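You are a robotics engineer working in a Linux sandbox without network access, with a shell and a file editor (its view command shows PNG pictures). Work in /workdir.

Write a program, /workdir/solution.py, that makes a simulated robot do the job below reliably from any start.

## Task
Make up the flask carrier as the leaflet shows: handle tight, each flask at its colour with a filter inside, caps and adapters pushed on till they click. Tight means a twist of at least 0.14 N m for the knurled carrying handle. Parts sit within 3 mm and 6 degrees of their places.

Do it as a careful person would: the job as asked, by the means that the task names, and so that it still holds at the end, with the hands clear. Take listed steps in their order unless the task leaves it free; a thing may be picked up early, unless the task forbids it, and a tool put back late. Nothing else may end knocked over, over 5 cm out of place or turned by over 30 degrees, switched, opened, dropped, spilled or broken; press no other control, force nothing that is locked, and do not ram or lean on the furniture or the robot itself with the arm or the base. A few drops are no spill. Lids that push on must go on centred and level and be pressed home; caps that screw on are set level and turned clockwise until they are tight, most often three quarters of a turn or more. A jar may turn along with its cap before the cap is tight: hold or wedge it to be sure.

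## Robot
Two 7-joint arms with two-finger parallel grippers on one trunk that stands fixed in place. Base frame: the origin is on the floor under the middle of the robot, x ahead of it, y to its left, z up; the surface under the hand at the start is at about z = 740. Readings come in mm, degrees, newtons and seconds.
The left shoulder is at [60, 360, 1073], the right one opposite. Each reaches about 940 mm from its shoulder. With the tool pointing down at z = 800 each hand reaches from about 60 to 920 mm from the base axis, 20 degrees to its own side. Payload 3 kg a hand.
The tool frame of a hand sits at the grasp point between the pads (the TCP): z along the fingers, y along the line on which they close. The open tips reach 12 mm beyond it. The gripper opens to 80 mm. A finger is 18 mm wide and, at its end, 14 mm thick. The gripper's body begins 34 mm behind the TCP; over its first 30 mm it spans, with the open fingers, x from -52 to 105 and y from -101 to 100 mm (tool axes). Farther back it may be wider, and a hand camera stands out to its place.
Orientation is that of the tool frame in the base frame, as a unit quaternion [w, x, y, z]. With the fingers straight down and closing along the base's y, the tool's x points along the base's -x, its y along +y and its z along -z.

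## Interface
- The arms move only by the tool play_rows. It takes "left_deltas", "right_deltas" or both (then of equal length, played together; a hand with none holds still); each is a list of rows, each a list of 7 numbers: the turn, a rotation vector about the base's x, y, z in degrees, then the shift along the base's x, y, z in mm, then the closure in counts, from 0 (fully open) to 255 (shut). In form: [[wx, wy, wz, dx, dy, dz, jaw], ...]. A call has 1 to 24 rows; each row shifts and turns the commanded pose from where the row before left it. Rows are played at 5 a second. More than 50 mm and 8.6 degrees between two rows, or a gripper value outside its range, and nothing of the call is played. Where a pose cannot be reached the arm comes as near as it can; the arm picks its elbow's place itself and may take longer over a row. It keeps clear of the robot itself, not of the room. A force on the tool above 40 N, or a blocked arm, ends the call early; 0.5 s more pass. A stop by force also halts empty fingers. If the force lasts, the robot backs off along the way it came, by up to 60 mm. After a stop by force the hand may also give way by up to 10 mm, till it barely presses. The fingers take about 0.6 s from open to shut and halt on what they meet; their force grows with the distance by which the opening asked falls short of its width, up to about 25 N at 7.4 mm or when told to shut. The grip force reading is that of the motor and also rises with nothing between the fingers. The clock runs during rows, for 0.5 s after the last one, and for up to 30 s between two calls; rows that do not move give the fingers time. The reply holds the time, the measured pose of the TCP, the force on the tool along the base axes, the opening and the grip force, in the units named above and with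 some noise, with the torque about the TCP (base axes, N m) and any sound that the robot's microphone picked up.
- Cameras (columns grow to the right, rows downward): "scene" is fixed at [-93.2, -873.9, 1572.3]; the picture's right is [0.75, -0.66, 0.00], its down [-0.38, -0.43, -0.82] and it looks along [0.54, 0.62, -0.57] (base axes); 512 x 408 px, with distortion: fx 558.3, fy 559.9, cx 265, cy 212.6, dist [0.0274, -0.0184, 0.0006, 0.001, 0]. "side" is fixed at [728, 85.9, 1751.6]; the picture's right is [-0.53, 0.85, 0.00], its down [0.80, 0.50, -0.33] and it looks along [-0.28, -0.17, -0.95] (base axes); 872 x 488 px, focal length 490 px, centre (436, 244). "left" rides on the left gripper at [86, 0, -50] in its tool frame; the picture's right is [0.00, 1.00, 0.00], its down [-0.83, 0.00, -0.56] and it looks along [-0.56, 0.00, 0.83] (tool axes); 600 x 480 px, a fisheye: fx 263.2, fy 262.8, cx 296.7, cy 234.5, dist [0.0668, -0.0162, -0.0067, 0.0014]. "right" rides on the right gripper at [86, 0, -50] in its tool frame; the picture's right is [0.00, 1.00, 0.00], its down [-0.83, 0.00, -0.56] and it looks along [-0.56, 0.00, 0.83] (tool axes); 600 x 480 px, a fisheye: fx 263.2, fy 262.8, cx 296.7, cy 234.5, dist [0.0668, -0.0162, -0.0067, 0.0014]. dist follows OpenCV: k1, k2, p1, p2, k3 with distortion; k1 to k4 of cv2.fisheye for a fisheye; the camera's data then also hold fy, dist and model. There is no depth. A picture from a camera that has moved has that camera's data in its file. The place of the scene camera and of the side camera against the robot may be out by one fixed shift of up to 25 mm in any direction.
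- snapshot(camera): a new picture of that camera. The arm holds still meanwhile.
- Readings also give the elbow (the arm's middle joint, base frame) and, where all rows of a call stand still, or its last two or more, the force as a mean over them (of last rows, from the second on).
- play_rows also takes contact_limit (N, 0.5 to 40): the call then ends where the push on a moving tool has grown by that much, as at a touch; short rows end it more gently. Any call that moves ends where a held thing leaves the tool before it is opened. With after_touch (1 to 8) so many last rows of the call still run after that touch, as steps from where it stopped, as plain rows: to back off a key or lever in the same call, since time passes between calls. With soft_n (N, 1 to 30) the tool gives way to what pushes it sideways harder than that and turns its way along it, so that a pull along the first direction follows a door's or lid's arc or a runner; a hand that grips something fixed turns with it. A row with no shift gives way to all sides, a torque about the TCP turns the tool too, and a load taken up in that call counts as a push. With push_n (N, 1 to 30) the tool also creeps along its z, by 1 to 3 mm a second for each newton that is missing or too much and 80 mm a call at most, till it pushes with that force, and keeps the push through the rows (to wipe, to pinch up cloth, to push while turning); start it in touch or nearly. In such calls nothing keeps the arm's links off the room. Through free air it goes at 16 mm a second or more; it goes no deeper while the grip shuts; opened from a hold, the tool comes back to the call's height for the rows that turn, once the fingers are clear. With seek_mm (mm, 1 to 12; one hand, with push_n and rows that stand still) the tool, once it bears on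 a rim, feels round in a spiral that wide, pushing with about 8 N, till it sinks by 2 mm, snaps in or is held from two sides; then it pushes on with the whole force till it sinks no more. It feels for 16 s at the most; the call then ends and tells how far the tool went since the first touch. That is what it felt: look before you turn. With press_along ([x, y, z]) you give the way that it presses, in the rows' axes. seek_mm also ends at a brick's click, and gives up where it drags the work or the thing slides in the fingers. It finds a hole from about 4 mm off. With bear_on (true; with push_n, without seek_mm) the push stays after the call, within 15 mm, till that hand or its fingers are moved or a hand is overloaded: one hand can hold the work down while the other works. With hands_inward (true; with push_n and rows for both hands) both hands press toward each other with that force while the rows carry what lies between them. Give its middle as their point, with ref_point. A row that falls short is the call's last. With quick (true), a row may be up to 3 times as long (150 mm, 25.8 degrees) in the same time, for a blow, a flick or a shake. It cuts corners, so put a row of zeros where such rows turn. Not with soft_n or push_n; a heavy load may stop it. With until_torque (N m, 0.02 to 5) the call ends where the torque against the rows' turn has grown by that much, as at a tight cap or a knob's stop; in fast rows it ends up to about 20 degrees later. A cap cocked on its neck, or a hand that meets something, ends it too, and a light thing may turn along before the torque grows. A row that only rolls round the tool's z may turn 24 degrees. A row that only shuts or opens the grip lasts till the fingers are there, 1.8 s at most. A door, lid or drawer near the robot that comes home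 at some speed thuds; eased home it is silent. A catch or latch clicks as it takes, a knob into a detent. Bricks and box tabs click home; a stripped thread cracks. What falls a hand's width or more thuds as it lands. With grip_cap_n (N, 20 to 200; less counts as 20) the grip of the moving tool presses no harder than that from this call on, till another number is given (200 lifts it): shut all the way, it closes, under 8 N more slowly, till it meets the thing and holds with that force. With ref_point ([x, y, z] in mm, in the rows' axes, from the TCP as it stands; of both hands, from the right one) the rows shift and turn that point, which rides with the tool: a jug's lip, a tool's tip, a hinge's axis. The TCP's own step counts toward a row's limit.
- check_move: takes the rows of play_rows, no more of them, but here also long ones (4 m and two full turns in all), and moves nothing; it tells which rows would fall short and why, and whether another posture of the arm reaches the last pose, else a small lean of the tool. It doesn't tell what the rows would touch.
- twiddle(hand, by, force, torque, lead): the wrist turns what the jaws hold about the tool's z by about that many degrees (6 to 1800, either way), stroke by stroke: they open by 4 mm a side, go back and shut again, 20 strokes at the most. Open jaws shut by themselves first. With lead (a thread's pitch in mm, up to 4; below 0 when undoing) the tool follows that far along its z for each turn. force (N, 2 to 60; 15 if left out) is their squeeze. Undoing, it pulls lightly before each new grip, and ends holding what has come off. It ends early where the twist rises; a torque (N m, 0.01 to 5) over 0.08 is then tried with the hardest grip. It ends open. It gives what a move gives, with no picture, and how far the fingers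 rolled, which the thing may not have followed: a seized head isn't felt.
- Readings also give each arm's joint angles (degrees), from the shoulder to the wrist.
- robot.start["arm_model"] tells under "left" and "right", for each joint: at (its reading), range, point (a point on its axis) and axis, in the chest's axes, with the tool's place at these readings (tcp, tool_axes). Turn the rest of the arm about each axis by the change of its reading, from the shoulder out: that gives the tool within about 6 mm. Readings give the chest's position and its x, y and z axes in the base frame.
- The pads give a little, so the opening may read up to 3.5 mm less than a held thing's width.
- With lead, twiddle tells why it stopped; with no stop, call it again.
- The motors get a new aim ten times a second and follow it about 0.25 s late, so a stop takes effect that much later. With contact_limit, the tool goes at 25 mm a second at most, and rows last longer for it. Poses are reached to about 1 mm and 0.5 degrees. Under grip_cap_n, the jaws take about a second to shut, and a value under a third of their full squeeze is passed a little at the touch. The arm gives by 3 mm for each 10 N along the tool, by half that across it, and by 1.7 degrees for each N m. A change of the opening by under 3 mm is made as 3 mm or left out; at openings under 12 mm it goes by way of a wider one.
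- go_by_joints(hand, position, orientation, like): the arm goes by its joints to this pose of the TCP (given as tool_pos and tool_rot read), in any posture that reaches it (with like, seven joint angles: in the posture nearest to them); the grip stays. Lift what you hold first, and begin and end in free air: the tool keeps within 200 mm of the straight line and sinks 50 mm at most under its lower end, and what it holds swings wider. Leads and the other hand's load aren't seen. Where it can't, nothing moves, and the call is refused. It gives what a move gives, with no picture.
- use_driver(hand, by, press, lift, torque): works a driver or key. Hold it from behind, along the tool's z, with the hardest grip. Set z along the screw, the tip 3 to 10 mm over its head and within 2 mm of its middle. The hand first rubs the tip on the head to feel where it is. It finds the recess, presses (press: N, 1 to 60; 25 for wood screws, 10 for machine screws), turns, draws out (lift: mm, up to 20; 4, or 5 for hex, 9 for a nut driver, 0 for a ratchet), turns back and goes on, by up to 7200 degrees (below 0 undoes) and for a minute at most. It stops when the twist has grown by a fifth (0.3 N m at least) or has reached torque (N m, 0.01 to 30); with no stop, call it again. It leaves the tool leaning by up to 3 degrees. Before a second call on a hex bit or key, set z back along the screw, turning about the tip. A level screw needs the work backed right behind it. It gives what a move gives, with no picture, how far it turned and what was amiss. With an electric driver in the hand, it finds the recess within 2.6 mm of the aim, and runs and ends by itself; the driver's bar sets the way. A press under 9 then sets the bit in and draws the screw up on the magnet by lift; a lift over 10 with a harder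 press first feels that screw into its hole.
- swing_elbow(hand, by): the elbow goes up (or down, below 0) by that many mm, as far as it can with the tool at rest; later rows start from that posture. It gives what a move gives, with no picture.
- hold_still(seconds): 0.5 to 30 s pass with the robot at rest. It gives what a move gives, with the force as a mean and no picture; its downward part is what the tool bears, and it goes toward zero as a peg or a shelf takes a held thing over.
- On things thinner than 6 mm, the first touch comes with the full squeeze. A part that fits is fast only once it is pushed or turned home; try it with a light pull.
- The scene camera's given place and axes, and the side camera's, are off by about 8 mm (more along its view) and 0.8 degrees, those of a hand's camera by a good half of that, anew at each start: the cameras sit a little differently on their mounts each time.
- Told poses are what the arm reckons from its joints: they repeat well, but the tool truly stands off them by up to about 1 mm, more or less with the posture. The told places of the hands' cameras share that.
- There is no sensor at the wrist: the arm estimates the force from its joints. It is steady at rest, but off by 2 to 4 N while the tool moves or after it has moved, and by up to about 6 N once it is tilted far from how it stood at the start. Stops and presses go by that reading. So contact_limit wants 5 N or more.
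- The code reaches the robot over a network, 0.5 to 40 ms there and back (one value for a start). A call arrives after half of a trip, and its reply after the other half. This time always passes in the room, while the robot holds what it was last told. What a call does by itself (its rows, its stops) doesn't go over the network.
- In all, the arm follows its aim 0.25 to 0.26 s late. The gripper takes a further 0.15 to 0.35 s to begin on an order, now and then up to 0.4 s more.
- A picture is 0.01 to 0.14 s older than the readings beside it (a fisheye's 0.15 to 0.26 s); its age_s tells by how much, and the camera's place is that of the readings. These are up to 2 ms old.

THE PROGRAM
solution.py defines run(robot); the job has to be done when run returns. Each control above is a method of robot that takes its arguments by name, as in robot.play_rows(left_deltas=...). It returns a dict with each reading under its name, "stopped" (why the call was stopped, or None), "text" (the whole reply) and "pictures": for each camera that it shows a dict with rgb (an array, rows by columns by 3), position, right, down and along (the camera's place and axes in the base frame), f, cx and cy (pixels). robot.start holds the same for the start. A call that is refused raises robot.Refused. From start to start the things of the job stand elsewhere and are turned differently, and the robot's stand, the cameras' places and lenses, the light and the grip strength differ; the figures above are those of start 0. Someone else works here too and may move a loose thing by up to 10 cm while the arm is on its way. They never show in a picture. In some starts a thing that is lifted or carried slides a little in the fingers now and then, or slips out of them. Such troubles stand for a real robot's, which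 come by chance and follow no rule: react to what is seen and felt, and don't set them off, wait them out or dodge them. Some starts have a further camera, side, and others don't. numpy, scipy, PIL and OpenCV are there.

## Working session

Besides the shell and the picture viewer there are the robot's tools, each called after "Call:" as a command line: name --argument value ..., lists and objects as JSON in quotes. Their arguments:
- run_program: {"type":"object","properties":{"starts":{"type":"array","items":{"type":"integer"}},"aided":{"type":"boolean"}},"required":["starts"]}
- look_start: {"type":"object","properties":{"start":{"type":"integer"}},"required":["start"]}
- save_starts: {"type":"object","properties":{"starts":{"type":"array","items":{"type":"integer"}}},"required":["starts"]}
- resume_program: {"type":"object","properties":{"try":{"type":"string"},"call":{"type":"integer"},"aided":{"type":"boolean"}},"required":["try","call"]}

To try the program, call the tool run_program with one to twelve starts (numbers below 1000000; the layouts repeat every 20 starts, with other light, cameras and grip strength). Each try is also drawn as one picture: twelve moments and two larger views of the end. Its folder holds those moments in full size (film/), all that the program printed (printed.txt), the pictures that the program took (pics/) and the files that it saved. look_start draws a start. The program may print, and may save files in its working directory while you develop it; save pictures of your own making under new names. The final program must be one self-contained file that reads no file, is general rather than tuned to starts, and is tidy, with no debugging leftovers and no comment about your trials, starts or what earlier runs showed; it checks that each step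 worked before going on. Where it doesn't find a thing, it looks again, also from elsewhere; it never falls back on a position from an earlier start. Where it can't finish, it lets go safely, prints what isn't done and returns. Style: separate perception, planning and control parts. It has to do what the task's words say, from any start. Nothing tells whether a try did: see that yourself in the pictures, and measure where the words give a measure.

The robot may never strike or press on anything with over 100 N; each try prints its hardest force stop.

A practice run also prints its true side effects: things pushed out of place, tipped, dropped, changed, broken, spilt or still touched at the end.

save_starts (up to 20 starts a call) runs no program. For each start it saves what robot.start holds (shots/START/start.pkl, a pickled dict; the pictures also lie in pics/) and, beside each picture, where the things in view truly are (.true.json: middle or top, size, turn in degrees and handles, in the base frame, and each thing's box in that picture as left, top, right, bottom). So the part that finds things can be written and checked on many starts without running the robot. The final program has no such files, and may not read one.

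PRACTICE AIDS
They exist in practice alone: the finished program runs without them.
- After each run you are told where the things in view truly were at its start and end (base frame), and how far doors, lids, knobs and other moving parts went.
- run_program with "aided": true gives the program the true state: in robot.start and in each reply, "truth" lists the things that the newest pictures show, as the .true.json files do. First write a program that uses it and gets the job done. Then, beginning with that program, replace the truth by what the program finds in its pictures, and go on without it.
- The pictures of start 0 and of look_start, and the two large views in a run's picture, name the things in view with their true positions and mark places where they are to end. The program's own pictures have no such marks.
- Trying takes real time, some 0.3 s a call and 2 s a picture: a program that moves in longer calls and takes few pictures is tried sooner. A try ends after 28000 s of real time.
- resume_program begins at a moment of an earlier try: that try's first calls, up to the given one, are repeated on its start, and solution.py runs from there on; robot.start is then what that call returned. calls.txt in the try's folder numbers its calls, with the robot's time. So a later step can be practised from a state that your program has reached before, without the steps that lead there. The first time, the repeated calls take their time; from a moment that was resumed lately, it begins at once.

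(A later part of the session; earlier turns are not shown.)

```bash
cd /workdir; cat src/e_planning.py
```

```text
# ======================================================================================
# Planning
# ======================================================================================

SIDES = {"left": 1.0, "right": -1.0}
STANDOFF = 60.0  # a grasp is looked at from this far back along the tool
HANDOVER = np.array([500.0, 0.0, 1010.0])


class Reach:
    """An arm's joint angles for a tool pose, reckoned with the elbow up, and how far they are from their ends."""

    def __init__(self, side, model, chest):
        points, axes = np.array(model["point"]), np.array(model["axis"])
        tool_z = unit(np.array(model["tcp"]) - points[6])
        self.side, self.shoulder = SIDES[side], points[1] + chest
        self.upper, self.fore = np.linalg.norm(points[3] - points[1]), np.linalg.norm(points[4] - points[3])
        self.kink = np.radians(angle_between(points[4] - points[3], axes[4] * np.sign(axes[4] @ (points[4] - points[3]))))
        to_tcp = np.array(model["tcp"]) - points[5]
        self.length, self.offset = to_tcp @ tool_z, np.linalg.norm(np.cross(to_tcp, tool_z))
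        self.roll_sign, self.roll_range = np.sign(axes[6] @ tool_z), model["range"][6]

    def solve(self, tools):
        """For poses of the tool: the margin in degrees (below 0 is out of reach), the wrists and the elbows."""
        z = tools[:, :3, 2]
        hub = tools[:, :3, 3] - self.length * z
        forearm = unit(unit((hub - self.shoulder) * (1, 1, 0)) - 0.4 * Z)
        for _ in range(6):
            out = unit(forearm - np.sum(forearm * z, axis=1, keepdims=True) * z)
            wrist = hub - self.offset * out
            span = np.linalg.norm(wrist - self.shoulder, axis=1, keepdims=True)
            along = (wrist - self.shoulder) / span
            up = unit(Z - along[:, 2:] * along)
            dip = np.arccos(np.clip((span ** 2 + self.fore ** 2 - self.upper ** 2) / (2 * span * self.fore), -1, 1))
            forearm = along * np.cos(dip + self.kink) - up * np.sin(dip + self.kink)
        elbow = wrist - self.fore * (along * np.cos(dip) - up * np.sin(dip))
        forward = -tools[:, :3, 0]
        roll = np.degrees(np.arctan2(np.sum(np.cross(out, forward) * z, axis=1), np.sum(out * forward, axis=1)))
        roll = wrap(self.roll_sign * roll, np.mean(self.roll_range))
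        margins = [np.ptp(self.roll_range) / 2 - np.abs(roll - np.mean(self.roll_range)),
                   angle_between(forearm, z) - 8, 150 - angle_between(forearm, z),
                   130 - angle_between(np.cross(forearm, z), np.cross(up, along)),
                   (self.upper + self.fore - 12 - span[:, 0]) / 2, (span[:, 0] - 230) / 2]
        return np.min(margins, axis=0), wrist, elbow

    def margin(self, *tools):
        return self.solve(np.array(tools))[0].min()

    def balls(self, tool):
        """Middles of balls of 65 mm radius that cover the wrist and the forearm."""
        _, wrist, elbow = self.solve(tool[None])
        return np.linspace(wrist[0], elbow[0], 5)


def corners_of(boxes, grow=0.0):
    return np.array([[box.low - grow, box.high + grow] for box in boxes])


HAND_BULK = corners_of(HAND_BODY + [HAND_CAMERA], 2.0)
HAND_SKIN = np.vstack([box.skin(12.0) for box in HAND_BODY + [HAND_CAMERA]])


def hand_boxes(opening, swept=0.0):
    """The hand's boxes as pairs of corners; swept covers its way back along the tool too."""
    boxes = np.vstack([corners_of(fingers(opening)), HAND_BULK])
    boxes[:, 0, 2] -= swept
    return boxes


def hand_skin(tool, opening):
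    return apply(tool, np.vstack([HAND_SKIN] + [box.skin(4.0) for box in fingers(opening)]))


def gap(boxes, T, cloud, bench=True):
    """The least distance (at most 30) from boxes at a pose to a cloud of points and to the bench."""
    local, least = (cloud - T[:3, 3]) @ T[:3, :3], 30.0
    local = local[((local > boxes[:, 0].min(axis=0) - least) & (local < boxes[:, 1].max(axis=0) + least)).all(axis=1)]
    if len(local):
        outside = np.maximum(boxes[:, 0, None] - local, local - boxes[:, 1, None])
        least = min(least, (np.linalg.norm(np.maximum(outside, 0), axis=2) + np.minimum(outside.max(axis=2), 0)).min())
    if bench:
        least = min(least, T[2, 3] + (boxes * T[2, :3]).min(axis=1).sum(axis=1).min() - TABLE_Z)
    return least


def backed(tool, distance):
    return shifted(tool, -distance * tool[:3, 2])


def between(start, end, count, laps=0):
    """Poses from start to end: the lean of the tool and its turn round the vertical change evenly."""
    def split(T):
        lean = swing(-Z, T[:3, 2])
        return rotation_vector(lean), heading((lean.T @ T[:3, :3] @ DOWN)[:, 0])
    (lean0, yaw0), (lean1, yaw1) = split(start), split(end)
    yaw = wrap(yaw1 - yaw0)
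    yaw -= 360 * laps * np.sign(yaw)
    return [pose(start[:3, 3] + part * (end[:3, 3] - start[:3, 3]),
                 turn(lean0 + part * (lean1 - lean0), 1.0) @ turn(Z, yaw0 + part * yaw) @ DOWN)
            for part in np.linspace(0, 1, count + 1)[1:]]


def levelled(thing):
    """A round part's pose, spun round its axis so that its x is level."""
    if thing.kind is ADAPTER_KIND:
        return thing.pose
    axis = thing.pose[:3, 2]
    level = unit(np.cross(Z, axis)) if thing.tilt > 3 else unit(X - axis[0] * axis)
    return pose(thing.pose[:3, 3], np.column_stack([level, np.cross(axis, level), axis]))


@dataclass
class Grasp:
    side: str
    grip: Grip
    tool: np.ndarray  # the tool's pose in the base frame
    opening: float
    cost: float


@dataclass
class Plan:
    """How a part is picked up, and what follows: "seat" it, "hand over" or "set down"."""
    pick: Grasp
    then: str
    cost: float


class Planner:
    """Chooses grasps, viewpoints and ways that the arms reach and that keep clear of the things."""

    def __init__(self, scene, arms):
        self.scene, self.arms = scene, arms

    def cloud(self, *without):
        return np.vstack([np.empty((0, 3))] + [thing.skin for thing in self.scene.things(*without)])

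    def other_arm(self, side):
        """Points on the other arm's hand and forearm."""
        arm = self.arms[other(side)]
        ball = 65 * unit(Box((-1, 1), (-1, 1), (-1, 1)).skin(0.6))
        return np.vstack([hand_skin(arm.pose, arm.opening)] + [middle + ball for middle in arm.reach.balls(arm.pose)])

    def room(self, side, tool, boxes, cloud):
        """The least distance from a hand and its forearm to a cloud."""
        least = gap(boxes, tool, cloud)
        balls = self.arms[side].reach.balls(tool)
        high = cloud[cloud[:, 2] > balls[:, 2].min() - 100]
        if len(high):
            least = min(least, np.linalg.norm(high - balls[:, None], axis=2).min() - 65)
        return min(least, balls[:, 2].min() - 65 - TABLE_Z)

    def _best_pose(self, side, tools, costs, judge):
        """Of some tool poses, the cheapest that is in reach and that the judge (giving a further cost) lets pass."""
        arm = self.arms[side]
        margins = np.minimum(*(arm.reach.solve(np.array([shifted(T, rise * Z) for T in tools]))[0] for rise in (0, 70)))
        leans = angle_between(np.array(tools)[:, :3, 2], -Z)
        costs = np.array(costs) + (leans / 30) ** 2 + np.maximum(0, 35 - margins) / 8
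        best = None
        for i in np.argsort(costs):
            if best and best[0] <= costs[i]:
                break
            if margins[i] > 6 and leans[i] < 65:
                verdict = judge(tools[i])
                if verdict and (best is None or costs[i] + verdict[0] < best[0]):
                    best = (costs[i] + verdict[0], i, verdict[1])
        return best

    def _turning_cost(self, side, tool, present):
        """A small cost for turning away from the pose that the hand has, or from facing ahead."""
        ahead = turn(Z, heading(tool[:3, 3] - self.arms[side].reach.shoulder)) @ DOWN
        return np.linalg.norm(rotation_vector(tool[:3, :3] @ (ahead if present is None else present[:3, :3]).T)) / (
            90 if present is None else 15)

    def picking(self, side, thing, grip, cloud, present=None, least=1.2):
        """The best grasp of one grip on a part as it lies, or None."""
        own = thing.skin

        def judge(tool):
            for play in (18, 12, 7):
                opening = grip.width + play
                room = self.room(side, tool, hand_boxes(opening, STANDOFF), cloud)
                if room > least and gap(hand_boxes(opening, STANDOFF), tool, own, False) > 0.5:
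                    lifted = min(gap(hand_boxes(grip.width), shifted(tool, rise * Z), cloud) for rise in (15, 35, 60))
                    if lifted > least:
                        return 4 / max(min(room, lifted), 0.7) + (18 - play) / 5, opening
            return None

        tools = [levelled(thing) @ grip.tool(spin) for spin in grip.spins]
        best = self._best_pose(side, tools, [grip.cost + self._turning_cost(side, T, present) for T in tools], judge)
        return best and Grasp(side, grip, tools[best[1]], best[2], best[0])

    def seating(self, side, kind, colour, held, width, present=None, least=2.0):
        """The best tool pose, with its cost, at which a part held like this (its pose in the tool frame) is seated."""
        cloud, goal = self.cloud(*self.scene.stack(colour)), self.scene.goal(kind, colour)
        boxes = hand_boxes(width + 9, STANDOFF)

        def judge(tool):
            room = min([self.room(side, tool, boxes, cloud)]
                       + [gap(hand_boxes(width), shifted(tool, rise * Z), cloud) for rise in (15, 35, 60)])
            return (10 / max(room, 1), None) if room > least else None

        spins = [0.0] if kind is ADAPTER_KIND else np.arange(0.0, 360, 15)
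        if present is not None and kind is not ADAPTER_KIND:
            now = present @ held
            spins += heading((swing(now[:3, 2], Z) @ now[:3, :3])[:, 0]) - heading(goal[:3, 0])
        tools = [goal @ pose(R=turn(Z, spin)) @ inverse(held) for spin in spins]
        best = self._best_pose(side, tools, [self._turning_cost(side, T, present) for T in tools], judge)
        return best and (best[0], tools[best[1]])

    def _seatings(self, side, kind, colour):
        """The grips with which this hand can seat a part, one by one, with their costs."""
        for grip in sorted(kind.seating_grips, key=lambda grip: grip.cost):
            seating = self.seating(side, kind, colour, inverse(grip.tool(grip.spins[0])), grip.width)
            if seating:
                yield grip, seating[0]

    def plan(self, thing, colour, sides, present=None, least=1.2):
        """How to bring a loose part to its place: straight there, by way of the other hand, or first into the open."""
        kind, cloud, plans = thing.kind, self.cloud(thing), []
        cloud = cloud[np.linalg.norm(cloud - thing.middle, axis=1) < 450]
        for side in sides:
            for grip, cost in self._seatings(side, kind, colour) if thing.tilt < 115 else ():
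                if plans and min(plan.cost for plan in plans) < grip.cost + 3:
                    break
                pick = self.picking(side, thing, grip, cloud, present, least)
                if pick:
                    plans.append(Plan(pick, "seat", pick.cost + cost))
            if plans:
                return min(plans, key=lambda plan: plan.cost)
        for side in sides:
            grips = kind.other_grips + (kind.seating_grips if thing.tilt < 45 else [])
            picks = sorted(filter(None, (self.picking(side, thing, grip, cloud, present, least) for grip in grips)),
                           key=lambda pick: pick.cost)
            for pick in picks[:12]:
                if self.handing(side, thing, inverse(pick.tool) @ thing.pose, pick.grip.width, colour):
                    return Plan(pick, "hand over", pick.cost + 20)
            plans += [Plan(pick, "set down", pick.cost + 40) for pick in picks[:1]]
        return min(plans, key=lambda plan: plan.cost, default=None)

    def handing(self, side, thing, held, width, colour):
        """The giving hand's pose and the other hand's grasp for a hand-over, or None."""
        taker, kind, options = other(side), thing.kind, []
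        giver = inverse(held)  # all is first worked out in the part's frame
        giver_skin = np.vstack([hand_skin(backed(giver, back), width + 10) for back in (0, 25)])
        for grip, seating_cost in itertools.islice(self._seatings(taker, kind, colour), 3):
            for spin in grip.spins:
                tool = grip.tool(spin)
                room = gap(hand_boxes(grip.width + 18, STANDOFF), tool, giver_skin, False)
                if room > 3 and angle_between(tool[:3, 2], giver[:3, 2]) > 55:
                    options += [(grip.cost + seating_cost + 10 / room + cost, grip, T @ giver, T @ tool)
                                for cost, T in self._meetings(side, giver, tool)]
        for cost, grip, giving, taking in sorted(options, key=lambda option: option[0])[:20]:
            apart = np.linalg.norm(self.arms[side].reach.balls(giving)[:, None] - self.arms[taker].reach.balls(taking), axis=2)
            if apart.min() > 170 and min(gap(hand_boxes(40), T, self.cloud(thing)) for T in (giving, taking)) > 20:
                return giving, Grasp(taker, grip, taking, grip.width + 18, cost)
        return None

    def _meetings(self, side, giver, taker):
        """Poses of the part, with their costs, at which both hands reach it, each from its own side."""
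        inward = unit(SIDES[side] * (taker[:3, 2] - giver[:3, 2]))
        onward = unit(taker[:3, 2] + giver[:3, 2] + 0.01 * giver[:3, 0])
        onward = unit(onward - onward @ inward * inward)
        own = np.column_stack([np.cross(onward, inward), inward, -onward])
        turns = [turn(Z, yaw) @ turn(Y, -pitch) @ own.T for yaw in (-30, 0, 30) for pitch in (-40, -20, 0, 20, 40)]
        poses = [pose(HANDOVER - R @ taker[:3, 3], R) for R in turns]
        margins = np.minimum(self.arms[side].reach.solve(np.array([T @ giver for T in poses]))[0],
                             self.arms[other(side)].reach.solve(np.array([T @ taker for T in poses]))[0])
        return [(max(0, 50 - margin) / 6, T) for margin, T in zip(margins, poses) if margin > 10]

    def setting_down(self, side, thing, held, rest):
        """The tool pose at which a held part lies in the open, turned as in the pose of rest or round the vertical."""
        cloud = self.cloud(thing)
        places = grid((400, -500, TABLE_Z), (720, 420, TABLE_Z), 20.0)
        free = cKDTree(cloud[:, :2]).query(places[:, :2])[0]
        places = places[np.argsort(np.linalg.norm(places - rest[:3, 3], axis=1) / 6 - np.minimum(free, 110))[:12]]
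        tools, costs = [], []
        for (rank, place), yaw in itertools.product(enumerate(places), range(-180, 180, 45)):
            R = turn(Z, yaw) @ rest[:3, :3]
            low = (thing.shape.skin @ R[2]).min()
            tools.append(pose(place - (R @ thing.shape.middle) * (1, 1, 0) + (1.5 - low) * Z, R) @ inverse(held))
            tools[-1][2, 3] += max(0.0, 1.0 - gap(hand_boxes(30), tools[-1], cloud[:0]))
            costs.append(rank / 4 + abs(yaw) / 90)

        def judge(tool):
            return (0.0, None) if gap(hand_boxes(60, STANDOFF), tool, cloud, False) > 10 else None

        best = self._best_pose(side, tools, costs, judge)
        return best and tools[best[1]]

    def viewpoint(self, side, target, distance, yaw, slant, lowest=0.0):
        """A tool pose from which the camera sees a target, about as asked, or None."""
        cloud, arm = np.vstack([self.cloud(), self.other_arm(side)]), self.arms[side]
        for further, veer in itertools.product((0, 25, 50, 90, 140), (0, 25, -25)):
            R = turn(Z, yaw + veer) @ turn(Y, max(0.0, 22 - slant)) @ DOWN
            sight = turn(Z, yaw + veer) @ turn(Y, -slant) @ -Z
            tool = pose(target - (distance + further) * sight - R @ HAND_CAMERA_AT, R)
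            if tool[2, 3] >= lowest and arm.reach.margin(tool) > 8 and self.room(side, tool, self._load(side), cloud) > 15:
                return tool
        return None

    def _load(self, side):
        """The boxes of a hand as it is now, with what it holds."""
        arm = self.arms[side]
        if arm.part is None:
            return hand_boxes(80.0)
        skin = apply(arm.held, arm.part.shape.skin)
        return np.vstack([hand_boxes(arm.opening), [[skin.min(axis=0), skin.max(axis=0)]]])

    def route(self, side, end, opening=None):
        """The legs of a clear way, each a list of poses: up, across and down again. None if there is none."""
        arm = self.arms[side]
        start, cloud = arm.pose, np.vstack([self.cloud(arm.part), self.other_arm(side)])
        boxes = self._load(side) if arm.part or opening is None else np.vstack([hand_boxes(opening), hand_boxes(arm.opening)])
        ends = min(self.room(side, T, boxes, cloud) for T in (start, end))
        top = max(start[2, 3], end[2, 3])
        for height in [None] + list(np.arange(top, max(top, 1130) + 1, 20)):
            over = [T if height is None else shifted(T, (height - T[2, 3]) * Z) for T in (start, end)]
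            count = 2 + int(np.linalg.norm(over[1][:3, 3] - over[0][:3, 3]) / 20
                            + np.linalg.norm(rotation_vector(end[:3, :3] @ start[:3, :3].T)) / 8)
            across = max((between(*over, count * (1 + 3 * laps), laps) for laps in (0, 1)),
                         key=lambda poses: self._passable(side, poses))
            need = min(14.0, ends - 1) if height is None and count < 5 else 14.0
            if all(self.room(side, T, boxes, cloud) > need for T in across[:-1]):
                return [across] if height is None else [[over[0]], across, [end]]
        return None

    def _passable(self, side, poses):
        """The least margin of reach along a way; all good ways rate the same."""
        return min(self.arms[side].reach.margin(*poses), 3.0)


def other(side):
    return "left" if side == "right" else "right"
```

```bash
cd /workdir; cat src/f_control.py src/g_job.py
```

```text
# ======================================================================================
# Control
# ======================================================================================

STILL = np.zeros(6)  # a row that does not move
GIVE = 0.3  # mm by which the arm gives along the tool for each newton
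TIGHT = 0.14  # N m


class Setback(Exception):
    """A move or a step did not end as planned."""


class Link:
    """The robot, with its newest readings."""

    def __init__(self, robot):
        self.robot, self.readings = robot, robot.start

    def call(self, control, **arguments):
        try:
            self.readings = getattr(self.robot, control)(**arguments)
        except self.robot.Refused as refusal:
            raise Setback(f"the robot refused {control}: {refusal}") from refusal
        return self.readings["stopped"]


def rows_along(start, poses, stride):
    """Rows of turn and shift that lead from one pose through others, gently at both ends."""
    path = np.array([start, *poses])
    places, turns = path[:, :3, 3], Rotation.from_matrix(path[:, :3, :3])
    efforts = np.maximum(np.linalg.norm(np.diff(places, axis=0), axis=1) / stride,
                         np.degrees((turns[1:] * turns[:-1].inv()).magnitude()) / 7.5)
    marks = np.cumsum([0, *(efforts + 1e-6)])
    paces = np.ones(int(np.ceil(marks[-1] + 1.2)) if marks[-1] > 0.2 else 1)
    paces[[0, -1]] = 0.4
    stations = np.minimum(np.cumsum([0, *paces]) / paces.sum() * marks[-1], marks[-1])
    places = np.column_stack([np.interp(stations, marks, column) for column in places.T])
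    turns = Slerp(marks, turns)(stations)
    return list(np.hstack([(turns[1:] * turns[:-1].inv()).as_rotvec(degrees=True), np.diff(places, axis=0)]))


class Arm:
    """One arm with its hand and its camera. While it holds a part, held is that part's pose in the tool frame."""

    def __init__(self, link, side):
        start = link.readings
        self.link, self.side = link, side
        self.reach = Reach(side, start["arm_model"][side], np.array(start["chest position"]))
        self.camera = Camera(start["pictures"][side])
        self.jaw = 0
        self.part = self.grip = self.held = None

    def reading(self, name):
        return np.array(self.link.readings[f"{self.side}_{name}"], float)

    @property
    def pose(self):
        return pose(self.reading("tool_pos"), Rotation.from_quat(np.roll(self.reading("tool_rot"), -1)).as_matrix())

    @property
    def opening(self):
        return float(self.reading("gripper_width"))

    def look(self):
        picture = self.link.robot.snapshot(camera=self.side)["pictures"][self.side]
        return View(self.camera, picture, self.pose, self.opening)

    def play(self, steps, **options):
        """Plays rows of turn and shift, and keeps track of the part in the hand. Gives why they were stopped, or None."""
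        for first in range(0, len(steps), 24):
            rows = [[*map(float, step), self.jaw] for step in steps[first:first + 24]]
            stopped = self.link.call("play_rows", **{self.side + "_deltas": rows}, **options)
            if self.part:
                self.part.pose = self.pose @ self.held
                if stopped:
                    self.link.call("hold_still", seconds=0.8)
                if self.opening < 0.5 * self.grip.width:
                    self.part = None
                    raise Setback("the part slipped out of the hand")
            if stopped:
                return stopped
        return None

    def follow(self, legs, stride=45.0):
        """Goes along legs, each a list of poses, and makes sure that the last pose is reached."""
        stride, start, end, steps = min(stride, 35.0) if self.part else stride, self.pose, legs[-1][-1], []
        for leg in legs:
            if not close(start, leg[-1], 0.2, 0.1):
                steps += rows_along(start, leg, stride)
                start = leg[-1]
        stopped = self.play(steps + [STILL])
        if not stopped and not close(self.pose, end, 3, 1.5):
            stopped = self.play(rows_along(self.pose, [end], 15.0) + [STILL])
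        if stopped or not close(self.pose, end, 3, 1.5):
            raise Setback(f"the {self.side} arm did not get there: {stopped or 'it fell short'}")

    def move(self, end, stride=25.0):
        self.follow([[end]], stride)

    def settle(self, end):
        """Goes to a pose close by, as exactly as the arm can."""
        for _ in range(3):
            if not close(self.pose, end, 0.45, 0.25):
                self.move(end, 15.0)

    def creep(self, end):
        """Goes slowly to a pose, or till the hand touches something. Gives how far from the pose it ends."""
        if self.play(rows_along(self.pose, [end], 8.0), contact_limit=8.0):
            return np.linalg.norm(self.pose[:3, 3] - end[:3, 3])
        return 0.0

    def set_jaws(self, opening):
        """Asks for an opening; the fingers follow during the next rows."""
        self.jaw = int(round(255 * (1 - min(opening, 80.0) / 80)))

    def shut(self, opening=0.0):
        self.set_jaws(opening)
        self.play([STILL] * 3)

    def let_go(self, opening):
        self.part = None
        self.set_jaws(opening)
        self.play([STILL] * 3)

    def take(self, part, grasp):
        """From the standoff, goes round a part and shuts the fingers on it."""
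        standoff = backed(grasp.tool, STANDOFF)
        self.set_jaws(grasp.opening)
        self.move(standoff)
        self.move(backed(grasp.tool, 28.0))
        self.settle(backed(grasp.tool, 28.0))
        short = self.creep(grasp.tool)
        if short < 3:
            self.move(backed(grasp.tool, short + 1) if short else grasp.tool)
            self.shut(grasp.grip.width * (1 - part.kind.squash) if part.kind.squash else 0.0)
            if -5.5 < self.opening - grasp.grip.width < 3.5:
                self.part, self.grip = part, grasp.grip
                self.held = inverse(backed(grasp.tool, short + 1) if short else grasp.tool) @ part.pose
                return
        found = f"the fingers shut to {self.opening:.0f} mm" if short < 3 else f"the hand touched {short:.0f} mm early"
        self.let_go(grasp.opening)
        self.move(standoff)
        raise Setback(found)

    def feel(self, down):
        """Goes down by a small step. Gives the upward force on the tool there."""
        self.play([np.array([0, 0, 0, 0, 0, -down]), STILL, STILL])
        return self.reading("mean force")[2]

    def lower(self, depth, entry, lowest, force):
        """Feeds the held part step by step toward its seat, which lies so deep below.

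        It ends where the part is as low as asked or bears with the force asked, or gently where it fails to enter.
        Gives its height over the seat, and whether it clicked there. The load is taken off again.
        """
        seat, clicked = self.pose[2, 3] - depth, False
        unloaded, load = self.feel(1.5), 0.0
        for _ in range(50):
            height = self.pose[2, 3] - seat
            entering = height > entry - 4
            if height < lowest + 0.4 or load > min(force, 9.0 if entering else 14.0 if clicked else force):
                break
            step = 1.2 if load > 7 or height < max(lowest, 0) + 4 else 2.0 if entering or load > 4 else 3.5
            load = self.feel(min(step, height - lowest)) - unloaded
            clicked |= "snap" in self.link.readings.get("heard", "") and self.pose[2, 3] - seat < 6
        if load > 3:
            self.feel(-GIVE * (load - 2))
        return height, clicked

    def twist_felt(self, count, enough=np.inf):
        """The torque about the vertical during some small clockwise turns, which end early once it is high enough."""
        readings = []
        while len(readings) < 3 or (len(readings) < count and np.mean(readings[-3:]) < enough):
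            self.play([np.array([0, 0, -1.2, 0, 0, 0]), STILL])
            readings.append(self.reading("torque")[2])
        return np.mean(readings[-4:])

    def screw_down(self):
        """Turns the held handle clockwise till it is tight, and lets it go. Gives the twist that it last bore."""
        opening, twist_borne = self.grip.width + 12, 0.0
        self.part = None
        for _ in range(4):
            if self.link.call("twiddle", hand=self.side, by=900, force=20, torque=0.2, lead=1.5):
                idle = self.twist_felt(5)
                self.shut()
                twist_borne = self.twist_felt(8, idle + 2 * TIGHT) - idle
                self.let_go(opening)
                if twist_borne > 1.5 * TIGHT:
                    break
        return twist_borne


# ======================================================================================
# The job
# ======================================================================================

STEPS = ([(HANDLE_KIND, None)] + [(FLASK_KINDS[colour], colour) for colour in COLOURS]
         + [(kind, colour) for kind in (FILTER_KIND, CAP_KIND, ADAPTER_KIND) for colour in COLOURS])
ATTEMPTS = 10
OVERVIEW = pose((520, 0, 1010), DOWN)


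def step_name(kind, colour):
    return f"{kind.name} at {colour}" if colour else kind.name


class Job:
    def __init__(self, robot):
        self.link = Link(robot)
        self.arms = {side: Arm(self.link, side) for side in SIDES}
        self.scene = Scene()
        self.planner = Planner(self.scene, self.arms)
        self.last_seen = {}  # by kind: where a part of it was when it went missing

    # ---- getting about

    def go(self, arm, end, opening=None):
        legs = self.planner.route(arm.side, end, opening)
        if legs is None:
            raise Setback(f"no clear way for the {arm.side} hand")
        if opening:
            arm.set_jaws(opening)
        arm.follow(legs)

    def park(self, arm):
        rest = pose((400, 520 * SIDES[arm.side], 1080), DOWN)
        if not close(arm.pose, rest, 10, 10):
            self.go(arm, rest)

    def travel(self, arm, end, opening=None):
        """Takes a hand to a pose, with the other arm out of the way."""
        self.park(self.arms[other(arm.side)])
        self.go(arm, end, opening)

    def look_at(self, arm, target, distance, angles, lowest=0.0):
        """Views of a point from those of some directions, each a yaw and a slant, that the arm can take up."""
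        self.park(self.arms[other(arm.side)])
        views = []
        for yaw, slant in angles:
            tool = self.planner.viewpoint(arm.side, target, distance, yaw, slant, lowest)
            if tool is not None:
                self.go(arm, tool, None if arm.part else 80.0)
                views.append(arm.look())
        return views

    def arm_near(self, point):
        return self.arms["left" if point[1] > 0 else "right"]

    # ---- finding things

    def survey(self):
        """Finds the carrier, how each camera sits on its hand, and the things on either side of the carrier."""
        scene, start = self.scene, self.link.readings
        first = {side: View(arm.camera, start["pictures"][side], arm.pose, arm.opening) for side, arm in self.arms.items()}
        for side, sign in (("right", -1), ("left", 1)):
            arm = self.arms[side]
            self.travel(arm, OVERVIEW)
            overview = arm.look()
            find_pads(arm.camera, [overview, first[side]])
            self.locate_carrier(arm, [overview])
            centre = scene.carrier.pose[:3, 3]
            scene.leaflet = scene.leaflet or scene.find_fixture(
                LEAFLET, [R @ turn(Y, -60) for R in yaws(5, -25, 26)],
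                centre[:2] + np.array([[170, -160], [430, 160]]), [overview], 0.25)
            views = self.look_at(arm, scene.carrier.middle, 290, [(-70 * sign, 30)], 950)
            aside = np.array([centre[0] + 10, 0.8 * centre[1] + 270 * sign, TABLE_Z])
            views += self.look_at(arm, aside, 320, [(0, 25), (0, 0), (-80 * sign, 30)], 950)
            scene.move_carrier(calibrate(arm.camera, [overview] + views, scene.carrier.pose))
            self.take_stock(views[-3:] + [overview], aside)
        for kind in dict(STEPS):
            self.search(kind, thorough=False)

    def take_stock(self, views, spot):
        """Finds the tray with its parts, or else the mat with its own, round a spot."""
        scene, middles = self.scene, round_about(spot, 130)
        tray = None if scene.tray else scene.find_fixture(TRAY, yaws(2.5, -20, 21), middles, views, 0.33)
        if tray:
            scene.tray, kinds = tray, (HANDLE_KIND, FILTER_KIND, ADAPTER_KIND)
        else:
            scene.mat = scene.mat or scene.find_fixture(MAT, yaws(2.5, -20, 21), middles, views, 0.2)
            kinds = (CAP_KIND, *FLASK_KINDS.values())
        for kind in kinds:
            scene.discover(kind, views, round_about(tray.middle if tray else spot, 210), self.unused(kind))

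    def locate_carrier(self, arm, views):
        """Finds the carrier in these views, or else in new ones from above the middle of the bench."""
        spots = grid((480, -150, TABLE_Z), (680, 150, TABLE_Z), 150.0)
        for spot in [None, *spots]:
            views = views if spot is None else self.look_at(arm, spot, 340, [(0, 15)], 1000)
            if views and self.scene.find_carrier(views, np.array([[380, -230], [780, 230]]), yaws(4)):
                return
        raise Setback("the carrier was not found")

    def unused(self, kind):
        """How many parts of a kind should be lying loose."""
        open_steps = [step for step in STEPS if step[0] is kind and step not in self.scene.seated]
        return len(open_steps) - sum(bool(arm.part) and arm.part.kind is kind for arm in self.arms.values())

    def search(self, kind, thorough):
        """Looks for the missing parts of a kind: where one was last seen, then at other spots of the bench."""
        scene = self.scene
        home = (scene.mat if kind is CAP_KIND or kind in FLASK_KINDS.values() else scene.tray) or scene.carrier
        start = self.last_seen.get(kind, home.middle)
        spots = [start + offset for offset in ((0, 0, 0), (130, 0, 0), (-130, 0, 0))]
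        if thorough:
            spots += sorted(grid((370, -440, 0), (770, 360, 0), 200.0), key=lambda spot: np.linalg.norm((spot - start)[:2]))
        for spot in spots:
            if len(scene.loose_of(kind)) >= self.unused(kind):
                return
            spot = np.array([*np.clip(spot[:2], *BENCH), TABLE_Z])
            arm = self.arm_near(spot)
            views = self.look_at(arm, spot, 270, [(0, 5), (-70 * SIDES[arm.side], 30), (40 * SIDES[arm.side], 30)], 930)
            if len(views) > 1:
                scene.discover(kind, views, round_about(spot, 140), self.unused(kind))

    def lose(self, thing):
        """Notes that a part is no longer where it was."""
        self.last_seen[thing.kind] = thing.middle
        if thing in self.scene.loose:
            self.scene.loose.remove(thing)

    # ---- handling parts

    def choose(self, kind, colour):
        """The loose part of a kind that is easiest to bring to a well, with its plan."""
        self.search(kind, thorough=not self.scene.loose_of(kind))
        things = self.scene.loose_of(kind)
        for least in (1.2, -0.5):
            for group in ([thing for thing in things if thing.tilt < 45], [thing for thing in things if thing.tilt >= 45]):
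                plans = [(thing, self.planner.plan(thing, colour, sides_for(thing), least=least)) for thing in group]
                plans = [(thing, plan) for thing, plan in plans if plan]
                if plans:
                    return min(plans, key=lambda entry: entry[1].cost)
        for thing in things:
            self.lose(thing)
        raise Setback("no way to take it was found" if things else "it was not found")

    def pick(self, kind, colour):
        """Takes a loose part and lifts it. Gives the arm that holds it."""
        thing, plan = self.choose(kind, colour)
        arm, views = self.arms[plan.pick.side], []
        if thing.tilt > 10:
            facing = heading(-plan.pick.tool[:3, 0])
            views = self.look_at(arm, thing.middle, 170, [(facing - 70 * np.sign(facing), 30)])
        for _ in range(3):
            self.travel(arm, backed(plan.pick.tool, STANDOFF), plan.pick.opening)
            views = views[-1:] + [arm.look()]
            if not self.scene.confirm(thing, views):
                self.lose(thing)
                raise Setback("it is no longer where it was seen")
            plan = (self.planner.plan(thing, colour, [arm.side], arm.pose)
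                    or self.planner.plan(thing, colour, [arm.side], arm.pose, -0.5))
            if plan is None:
                raise Setback("it lies otherwise than it seemed to")
            if close(backed(plan.pick.tool, STANDOFF), arm.pose, 12, 8):
                break
        else:
            self.travel(arm, backed(plan.pick.tool, STANDOFF), plan.pick.opening)
        self.lose(thing)
        arm.take(thing, plan.pick)
        out = shifted(arm.pose, 24 * (thing.pose[:3, 2] if thing.in_hole else Z))
        thing.in_hole = False
        arm.follow([[out, shifted(out, 30 * Z)]], 14.0)
        return arm

    def check_hold(self, arm, view):
        """Corrects by a view how the part sits in the hand."""
        self.scene.confirm_held(arm.part, arm.grip, view)
        arm.held = inverse(arm.pose) @ arm.part.pose

    def seating(self, arm, colour, present=None):
        """The tool pose at which the held part is in its place, or None if it is held in the wrong way for that."""
        kind = arm.part.kind
        found = arm.grip in kind.seating_grips and self.planner.seating(
            arm.side, kind, colour, arm.held, arm.grip.width, present, 1.0)
        return found[1] if found else None

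    def line_up(self, arm, colour):
        """Brings the held part just over its place, looking at both on the way. Gives how deep below the seat lies."""
        scene, part = self.scene, arm.part
        support, tool = scene.support(part.kind, colour), self.seating(arm, colour)
        self.travel(arm, shifted(tool, (part.kind.entry + 45) * Z))
        for rise in (part.kind.entry + 12, part.kind.entry + 6):
            view = arm.look()
            self.check_hold(arm, view)
            if not scene.confirm_carrier(view, [part]):
                arm.move(shifted(arm.pose, 60 * Z))
                self.locate_carrier(arm, self.look_at(arm, scene.carrier.middle, 340, [(0, 15)], 1000))
                raise Setback("the carrier was not where it had been")
            if support is not scene.carrier:
                scene.confirm_seated(support, view, [part])
            tool = self.seating(arm, colour, arm.pose)
            if tool is None:
                arm.move(shifted(arm.pose, 40 * Z))
                raise Setback("it has shifted in the hand")
            arm.move(shifted(tool, rise * Z))
        arm.settle(shifted(tool, rise * Z))
        return arm.pose[2, 3] - tool[2, 3]

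    def seat(self, arm, colour):
        """Puts the held part in its place and fastens it."""
        scene, part, kind, width = self.scene, arm.part, arm.part.kind, arm.grip.width
        depth = self.line_up(arm, colour)
        hover = arm.pose
        lowest, force, slack = {"rests": (kind.spare, 5.0, 2.5), "clicks": (-5.0, 20.0, 6.0),
                                "screws": (2.0, 3.5, 7.5)}[kind.fastening]
        height, clicked = arm.lower(depth, kind.entry, lowest, force)
        if height > max(lowest, 0) + slack:
            arm.move(shifted(hover, 10 * Z), 10.0)
            raise Setback(f"it stuck {height:.0f} mm above its seat")
        twist_borne = arm.screw_down() if kind.fastening == "screws" else None
        arm.let_go(width + 9)
        arm.move(backed(arm.pose, STANDOFF))
        part.pose = scene.goal(kind, colour)
        scene.seated[kind, colour] = part
        merit = scene.confirm_seated(part, arm.look())
        print(f"  height {height:.1f} clicked {clicked} twist {twist_borne} merit {merit:.2f}")

    def hand_over(self, giver, colour):
        """Passes the held part to the other hand in a grip that can seat it. Gives that arm, or None if it can't be."""
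        part, taker = giver.part, self.arms[other(giver.side)]
        self.check_hold(giver, giver.look())
        meeting = self.planner.handing(giver.side, part, giver.held, giver.grip.width, colour)
        if meeting is None:
            return None
        giving, grasp = meeting
        on_part = inverse(giving @ giver.held) @ grasp.tool
        self.travel(giver, giving)
        self.go(taker, backed(grasp.tool, STANDOFF + 50), grasp.opening)
        for _ in range(2):
            taker.move(backed(part.pose @ on_part, STANDOFF))
            self.scene.confirm_held(part, giver.grip, giver.look(), taker.look())
            giver.held = inverse(giver.pose) @ part.pose
        grasp.tool = part.pose @ on_part
        try:
            taker.take(part, grasp)
        except Setback:
            taker.move(backed(taker.pose, 60))
            raise
        giver.let_go(giver.grip.width + 12)
        giver.move(backed(giver.pose, STANDOFF + 50))
        return taker

    def set_down(self, arm):
        """Lays the held part down in the open, to be taken anew."""
        part = arm.part
        tool = self.planner.setting_down(arm.side, part, arm.held, part.pose)
        if tool is None:
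            raise Setback("no place was found to set it down")
        self.travel(arm, shifted(tool, 30 * Z))
        arm.creep(tool)
        arm.let_go(arm.grip.width + 18)
        self.scene.loose.append(part)
        arm.move(backed(arm.pose, STANDOFF))

    def attempt(self, kind, colour):
        """Takes a step a stage further: picks its part up if need be, and seats it or changes the grip on it."""
        arm = next((arm for arm in self.arms.values() if arm.part), None) or self.pick(kind, colour)
        part = arm.part
        try:
            if self.seating(arm, colour) is not None:
                self.seat(arm, colour)
            elif self.hand_over(arm, colour) is None:
                self.set_down(arm)
        except Setback:
            if not any(arm.part for arm in self.arms.values()) and part not in self.scene.things():
                self.lose(part)
            raise

    def do_step(self, kind, colour):
        for _ in range(ATTEMPTS):
            try:
                self.attempt(kind, colour)
            except Setback as setback:
                print(f"{step_name(kind, colour)}: {setback}")
            if (kind, colour) in self.scene.seated:
                print(f"{step_name(kind, colour)}: done")
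                return
        raise Setback(f"the {step_name(kind, colour)} could not be put in place")

    def finish(self):
        """Lays down what is still held and takes both hands clear."""
        for arm in self.arms.values():
            try:
                if arm.part:
                    self.set_down(arm)
                self.park(arm)
            except Setback as setback:
                print(f"While taking the {arm.side} hand clear: {setback}")


def sides_for(thing):
    return ("left", "right") if thing.middle[1] > 0 else ("right", "left")


def run(robot):
    job = Job(robot)
    try:
        job.survey()
        for step in STEPS:
            job.do_step(*step)
    except Setback as setback:
        print(f"Stopping: {setback}")
    job.finish()
    left = [step_name(*step) for step in STEPS if step not in job.scene.seated]
    print("Not done: " + ", ".join(left) if left else "The carrier is made up.")
```

```bash
cd /workdir; cat src/z_debug.py rp.py st.py sub.py; ls runs
```

```text
# ---------------- development only ----------------
import pickle, io, time, sys, traceback, copy
RESUME = None      # (run folder, index of saved state)
EXTRA = False
ONLY = None        # stop after so many steps
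_G = {}
def _names():
    out = {}
    def add(name, v):
        if isinstance(v, (Kind, Shape, Grip)): out.setdefault(id(v), (name, v))
        if isinstance(v, Kind):
            for i, g in enumerate(v.seating_grips + v.other_grips): add(f"{name}.g{i}", g)
    for k, v in list(globals().items()):
        if k.isupper():
                for kk, vv in v.items(): add(f"{k}.{kk}", vv)
            else: add(k, v)
    return out
def _dumps(obj):
    names = _names(); f = io.BytesIO()
    class P(pickle.Pickler):
        def persistent_id(s, o):
            if id(o) in names: return names[id(o)][0]
            if isinstance(o, type) and globals().get(o.__name__) is o: return 'class:' + o.__name__
    P(f).dump(obj); return f.getvalue()
def _loads(b):
    names = dict(_names().values())
    class U(pickle.Unpickler):
        def persistent_load(s, n): return globals()[n[6:]] if n.startswith('class:') else names[n]
    return U(io.BytesIO(b)).load()
def _state(job):
    return _dumps(dict(scene=vars(job.scene), job={k: v for k, v in vars(job).items() if k not in ('link', 'arms', 'scene', 'planner')},
                       arms={s: dict(mount=a.camera.mount, jaw=a.jaw, part=a.part, grip=a.grip, held=a.held) for s, a in job.arms.items()}))
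def _restore(job, b):
    st = _loads(b); vars(job.scene).update(st['scene']); vars(job).update(st['job'])
    for s, d in st['arms'].items():
        job.arms[s].camera.mount = d.pop('mount'); vars(job.arms[s]).update(d)
def _strip(r):
    r = dict(r); r['pictures'] = {c: {k: v for k, v in p.items() if k != 'rgb'} for c, p in r.get('pictures', {}).items()}; r.pop('text', None); return r
class _Spy:
    def __init__(s, robot, start):
        s.r, s.start, s.Refused, s.log, s.states, s.truth, s.t, s.base = robot, start, robot.Refused, [], [], start.get('truth', []), start.get('time', 0), 0
    def __getattr__(s, name):
        def f(**k):
            try: r = getattr(s.r, name)(**k)
            except s.Refused as e:
                s.log.append((name, k, str(e))); raise
            s.log.append((name, k, _strip(r))); s.t = r.get('time', s.t)
            if name == 'snapshot': s.truth = r.get('truth', []); _watch(s)
            if r.get('stopped') or r.get('heard'): _say(f"[{name}] stopped={str(r.get('stopped'))[:150]} heard={r.get('heard')}")
            return r
        return f
def _say(*a): print(f"   #{_G['spy'].base + len(_G['spy'].log)} t{_G['spy'].t:.0f}", *a)
_OUT = []
def print(*a):
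    line = ' '.join(map(str, a)); _OUT.append(line)
    if _G.get('offline'): sys.stdout.write(line + '\n')
    elif not line.startswith(' ') and not line.endswith(': done'): sys.stdout.write(line[-400:] + '\n')
def _watch(s):
    known = _G.setdefault('known', {}); job = _G.get('job')
    for t in s.truth:
        c = np.array(t['centre']); ps = known.setdefault(t['name'], [])
        hands = [a for a in job.arms.values() if np.linalg.norm(a.pose[:3, 3] - c) < 75 and a.part] if job else []
        if hands and hands[0].part and _true(hands[0].part) is t and np.linalg.norm(hands[0].part.middle - c) < 30:
            a = hands[0]; _say(f"   in hand: true {np.round(apply(inverse(a.pose), c), 1)} tilt {t['tilt']} believed {np.round(apply(a.held, a.part.shape.middle), 1)} w {a.opening}")
        elif not any(np.linalg.norm(c - p) < 3.5 for p in ps):
            if s.log: _say('   NEW POS', t['name'], c, 'yaw', t['yaw'], 'tilt', t['tilt'])
            ps.append(c)
_KEY = {'handle': 'handle', 'filter': 'filter', 'cap': 'rubber cap', 'adapter': 'adapter'}
def _true(thing):
    n = thing.kind.name if thing.kind else 'carrier'
    key = _KEY.get(n, n.replace(' flask', '-taped'))
    ts = [t for t in _G['spy'].truth if key in t['name']]
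    return min(ts, key=lambda t: np.linalg.norm(np.array(t['centre']) - thing.middle)) if ts else None
def _err(thing):
    t = _true(thing); s = f"at {np.round(thing.middle, 1)} tilt {thing.tilt:.1f}"
    if t and np.linalg.norm(thing.middle - t['centre']) < 40: s += f" | err {np.round(thing.middle - t['centre'], 1)} true tilt {t.get('tilt')}"
    return s
def _wrap(cls, name, after=None, before=None):
    old = getattr(cls, name)
    def new(self, *a, **k):
        if before: before(self, *a, **k)
        t = time.process_time(); r = old(self, *a, **k)
        if after: after(self, r, time.process_time() - t, *a, **k)
        return r
    setattr(cls, name, new)
def _save():
    s = _G['spy']
    if not _G.get('offline'): open('debug.txt', 'w').write('\n'.join(_OUT) + '\n')
    if not _G.get('offline'): pickle.dump(dict(start=_strip(s.start), log=s.log, states=s.states, base=s.base, start_rgb={h: s.start['pictures'][h]['rgb'] for h in SIDES}), open('log.pkl', 'wb'))
def _before_attempt(job, kind, colour):
    _G['job'] = job; s = _G['spy']; s.states.append((s.base + len(s.log), step_name(kind, colour), _state(job))); _say(f"== state {len(s.states) - 1}: {step_name(kind, colour)}")
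def _after_survey(job, r, dt):
    _G['spy'].truth = _G['spy'].start.get('truth', [])
    _say(f"survey cpu {dt:.0f}", {s: np.round(a.camera.mount[:3, 3], 1).tolist() for s, a in job.arms.items()}, 'fixtures', [t and np.round(t.middle).tolist() for t in (job.scene.tray, job.scene.mat, job.scene.leaflet)])
    for t in [job.scene.carrier] + job.scene.loose: print('      ', t.kind.name if t.kind else 'carrier', 'hole' * t.in_hole, _err(t))
def _g(p): return f"{p.side} tilt {p.grip.tilt} pt {np.round(p.grip.point)} depth {p.grip.depth} open {p.opening} yaw {heading(-p.tool[:3, 0]):.0f} lean {angle_between(p.tool[:3, 2], -Z):.0f} cost {p.cost:.1f}"
def _hook():
    _wrap(Job, 'attempt', before=_before_attempt)
    _wrap(Job, 'survey', _after_survey)
    _wrap(Job, 'choose', lambda j, r, dt, *a: _say(f"choose {dt:.1f}s {r[1].then} {_g(r[1].pick)}"))
    _wrap(Scene, 'confirm', lambda sc, r, dt, th, vs: _say(f"confirm {r} q {quality(th.shape, th.pose, vs, sc.things(th)):.2f}", _err(th)))
    _wrap(Scene, 'confirm_held', lambda sc, r, dt, th, g, *v: _say(f"held q {r:.2f} moved {np.round(apply(inverse(v[0].tool), th.middle) - apply(inverse(v[0].tool), _G['m']), 1)}", _err(th)), lambda sc, th, *v: _G.update(m=th.middle))
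    _wrap(Scene, 'confirm_seated', lambda sc, r, dt, th, *v: _say(f"seated {th.kind.name} q {r:.2f}", _err(th)))
    _wrap(Scene, 'discover', lambda sc, r, dt, k, *a, **kw: _say(f"discover {k.name} {r} {len(sc.loose_of(k))} {dt:.0f}s") if not r or _G['spy'].states else None)
    _wrap(Scene, 'confirm_carrier', lambda sc, r, dt, v, h=(): _say(f"carrier {r} q {quality(CARRIER, sc.carrier.pose, [v], sc.things(sc.carrier) + list(h)):.2f} yaw {heading(sc.carrier.pose[:3, 0]):.1f}", _err(sc.carrier)))
    _wrap(Arm, 'take', lambda a, r, dt, p, g: _say(f"took w {a.opening} F {a.reading('finger_force')} {_g(g)}") or (EXTRA and a.look()))
    _wrap(Job, 'pick', lambda j, r, dt, *a: EXTRA and r.look())
    _wrap(Arm, 'twist_felt', lambda a, r, dt, *k: _say('twist', np.round(r, 2).tolist()))
    _wrap(Arm, 'feel', lambda a, r, dt, d: _G.setdefault('feel', []).append(f"{a.pose[2, 3]:.1f}:{r:.0f}" + '*' * bool(a.link.readings.get('heard'))))
    _wrap(Arm, 'lower', lambda a, r, dt, *k: _say('lower', np.round(r[0], 1), r[1], ' '.join(_G.pop('feel')), 'F', a.reading('mean force').round(1)))
    _wrap(Planner, 'handing', lambda p, r, dt, *a: _say(f"handing {dt:.1f}s", r and _g(r[1])) if r else None)
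_run = run
def run(robot):
    np.set_printoptions(suppress=True, precision=1)
    start = robot.start
    if RESUME:
        old = pickle.load(open(f'/workdir/runs/{RESUME[0]}/log.pkl', 'rb')); n, name, blob = old['states'][RESUME[1]]
        start = {**old['start'], **start, 'arm_model': old['start']['arm_model'], 'pictures': {h: dict(old['start']['pictures'][h], rgb=old['start_rgb'][h]) for h in SIDES}}
        last = [r for _, _, r in old['log'][:n - old['base']] if isinstance(r, dict) and 'left_tool_pos' in r]
        if last and 'left_tool_pos' not in robot.start: start.update({k: v for k, v in last[-1].items() if k != 'pictures'})
    spy = _G['spy'] = _Spy(robot, start)
    _watch(spy)
    if RESUME:
        spy.base = n; Job.survey = lambda job: _restore(job, blob)
    do = Job.do_step
    def do_step(job, kind, colour):
        if (kind, colour) in job.scene.seated: return
        _G['n'] = _G.get('n', 0) + 1
        if ONLY is not None and _G['n'] > ONLY: raise Setback('enough')
        do(job, kind, colour)
    Job.do_step = do_step
    _hook(); t = time.process_time()
    try: _run(spy)
    except Exception:
        if _G.get('offline'): raise
        print(traceback.format_exc())
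    _say(f"end cpu {time.process_time() - t:.0f}"); _save()
"""offline helpers: R=Run('013'); R.view(n); R.job(i); python rp.py 013 -> replay"""
import sys, glob, pickle, os
import dbg
from dbg import *
from dv import crop, whole, ortho, mosaic, label
import dv
for _n in ('visible_contour',): setattr(dv,_n,getattr(dbg,_n))
np.set_printoptions(precision=1,suppress=True,linewidth=170)
class Refused(Exception): pass
class Run:
    def __init__(s,name):
        s.dir=sorted(glob.glob(f'/workdir/runs/{name}*'))[0]; d=pickle.load(open(s.dir+'/log.pkl','rb')); vars(s).update(d)
        for h in SIDES: s.start['pictures'][h]['rgb']=s.start_rgb[h]
        s.snaps=[s.base+i+1 for i,e in enumerate(s.log) if e[0]=='snapshot']
        files=[f for f in sorted(glob.glob(s.dir+'/pics/*.png'),key=lambda f:int(os.path.basename(f).split('_')[0])) if not os.path.basename(f).startswith('000')]
        s.files=dict(zip(s.snaps,files[-len(s.snaps):])); s.Refused=Refused; s.i=0
        s.cams={h:Camera(s.start['pictures'][h]) for h in SIDES}
        if s.states:
            for h,a in dbg._loads(s.states[-1][2])['arms'].items(): s.cams[h].mount=a['mount']
    def entry(s,n): return s.log[n-1-s.base]
    def reply(s,n):
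        name,k,r=s.entry(n)
        if isinstance(r,str): raise Refused(r)
        if name=='snapshot':
            c=k['camera']; r=dict(r,pictures={c:dict(r['pictures'][c],rgb=cv2.imread(s.files[n])[:,:,::-1].copy())})
        return r
    def readings(s,n):
        while n>s.base and (s.entry(n)[0]=='snapshot' or isinstance(s.entry(n)[2],str)): n-=1
        return s.entry(n)[2] if n>s.base else s.start
    def tool(s,n,h):
        r=s.readings(n); return pose(r[h+'_tool_pos'],Rotation.from_quat(np.roll(r[h+'_tool_rot'],-1)).as_matrix())
    def view(s,n):
        h=s.entry(n)[1]['camera']; r=s.reply(n); p=r['pictures'][h]
        v=View(s.cams[h],p,s.tool(n,h),s.readings(n)[h+'_gripper_width']); v.raw=p['rgb']; v.name=n; v.truth=r.get('truth'); v.hand=h; return v
    def job(s,i):
        j=Job(s); dbg._restore(j,s.states[i][2]); s.i=s.states[i][0]-s.base; j.link.readings=s.readings(s.states[i][0]); return j
    def __getattr__(s,name):
        if name.startswith('_'): raise AttributeError(name)
        def f(**k):
            s.i+=1; n=s.base+s.i
            if s.i>len(s.log) or s.entry(n)[0]!=name: raise SystemExit(f'diverged at {n}: {name}')
            return s.reply(n)
        return f
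    def replay(s,i=None):
        dbg._G['offline']=True
        if i is not None:
            dbg.RESUME=(os.path.basename(s.dir),i); s.i=s.states[i][0]-s.base; s.start={**s.start,**{k:v for k,v in s.readings(s.states[i][0]).items() if k!='pictures'}}
        dbg.run(s)
if __name__=='__main__':
    Run(sys.argv[1]).replay(int(sys.argv[2]) if len(sys.argv)>2 else None)
import sys,pickle,glob
d=pickle.load(open(glob.glob(f'/workdir/runs/{sys.argv[1]}*')[0]+'/log.pkl','rb'))
print(' | '.join(f'{i} #{n} {name}' for i,(n,name,_) in enumerate(d['states']) if len(sys.argv)<3 or sys.argv[2] in name))
def sub(p,a,b):
    p='/workdir/src/'+[f for f in sorted(__import__('os').listdir('/workdir/src')) if f.startswith(p)][0]; s=open(p).read(); assert s.count(a)==1,(p,a,s.count(a)); open(p,'w').write(s.replace(a,b))
def between(p,a,b,new):
    p='/workdir/src/'+[f for f in sorted(__import__('os').listdir('/workdir/src')) if f.startswith(p)][0]; s=open(p).read(); i=s.index(a); j=s.index(b,i+1) if b else len(s); open(p,'w').write(s[:i]+new+s[j:])
002_start8
003_start10
004_start0
005_start4
006_start4
007_start4
008_start4
009_start4
010_start4
011_start4
012_start20
012_start21
012_start22
012_start25
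012_start26
012_start29
012_start30
012_start31
012_start36
012_start37
013_start4
014_start1
014_start2
014_start3
014_start4
015_start2
```

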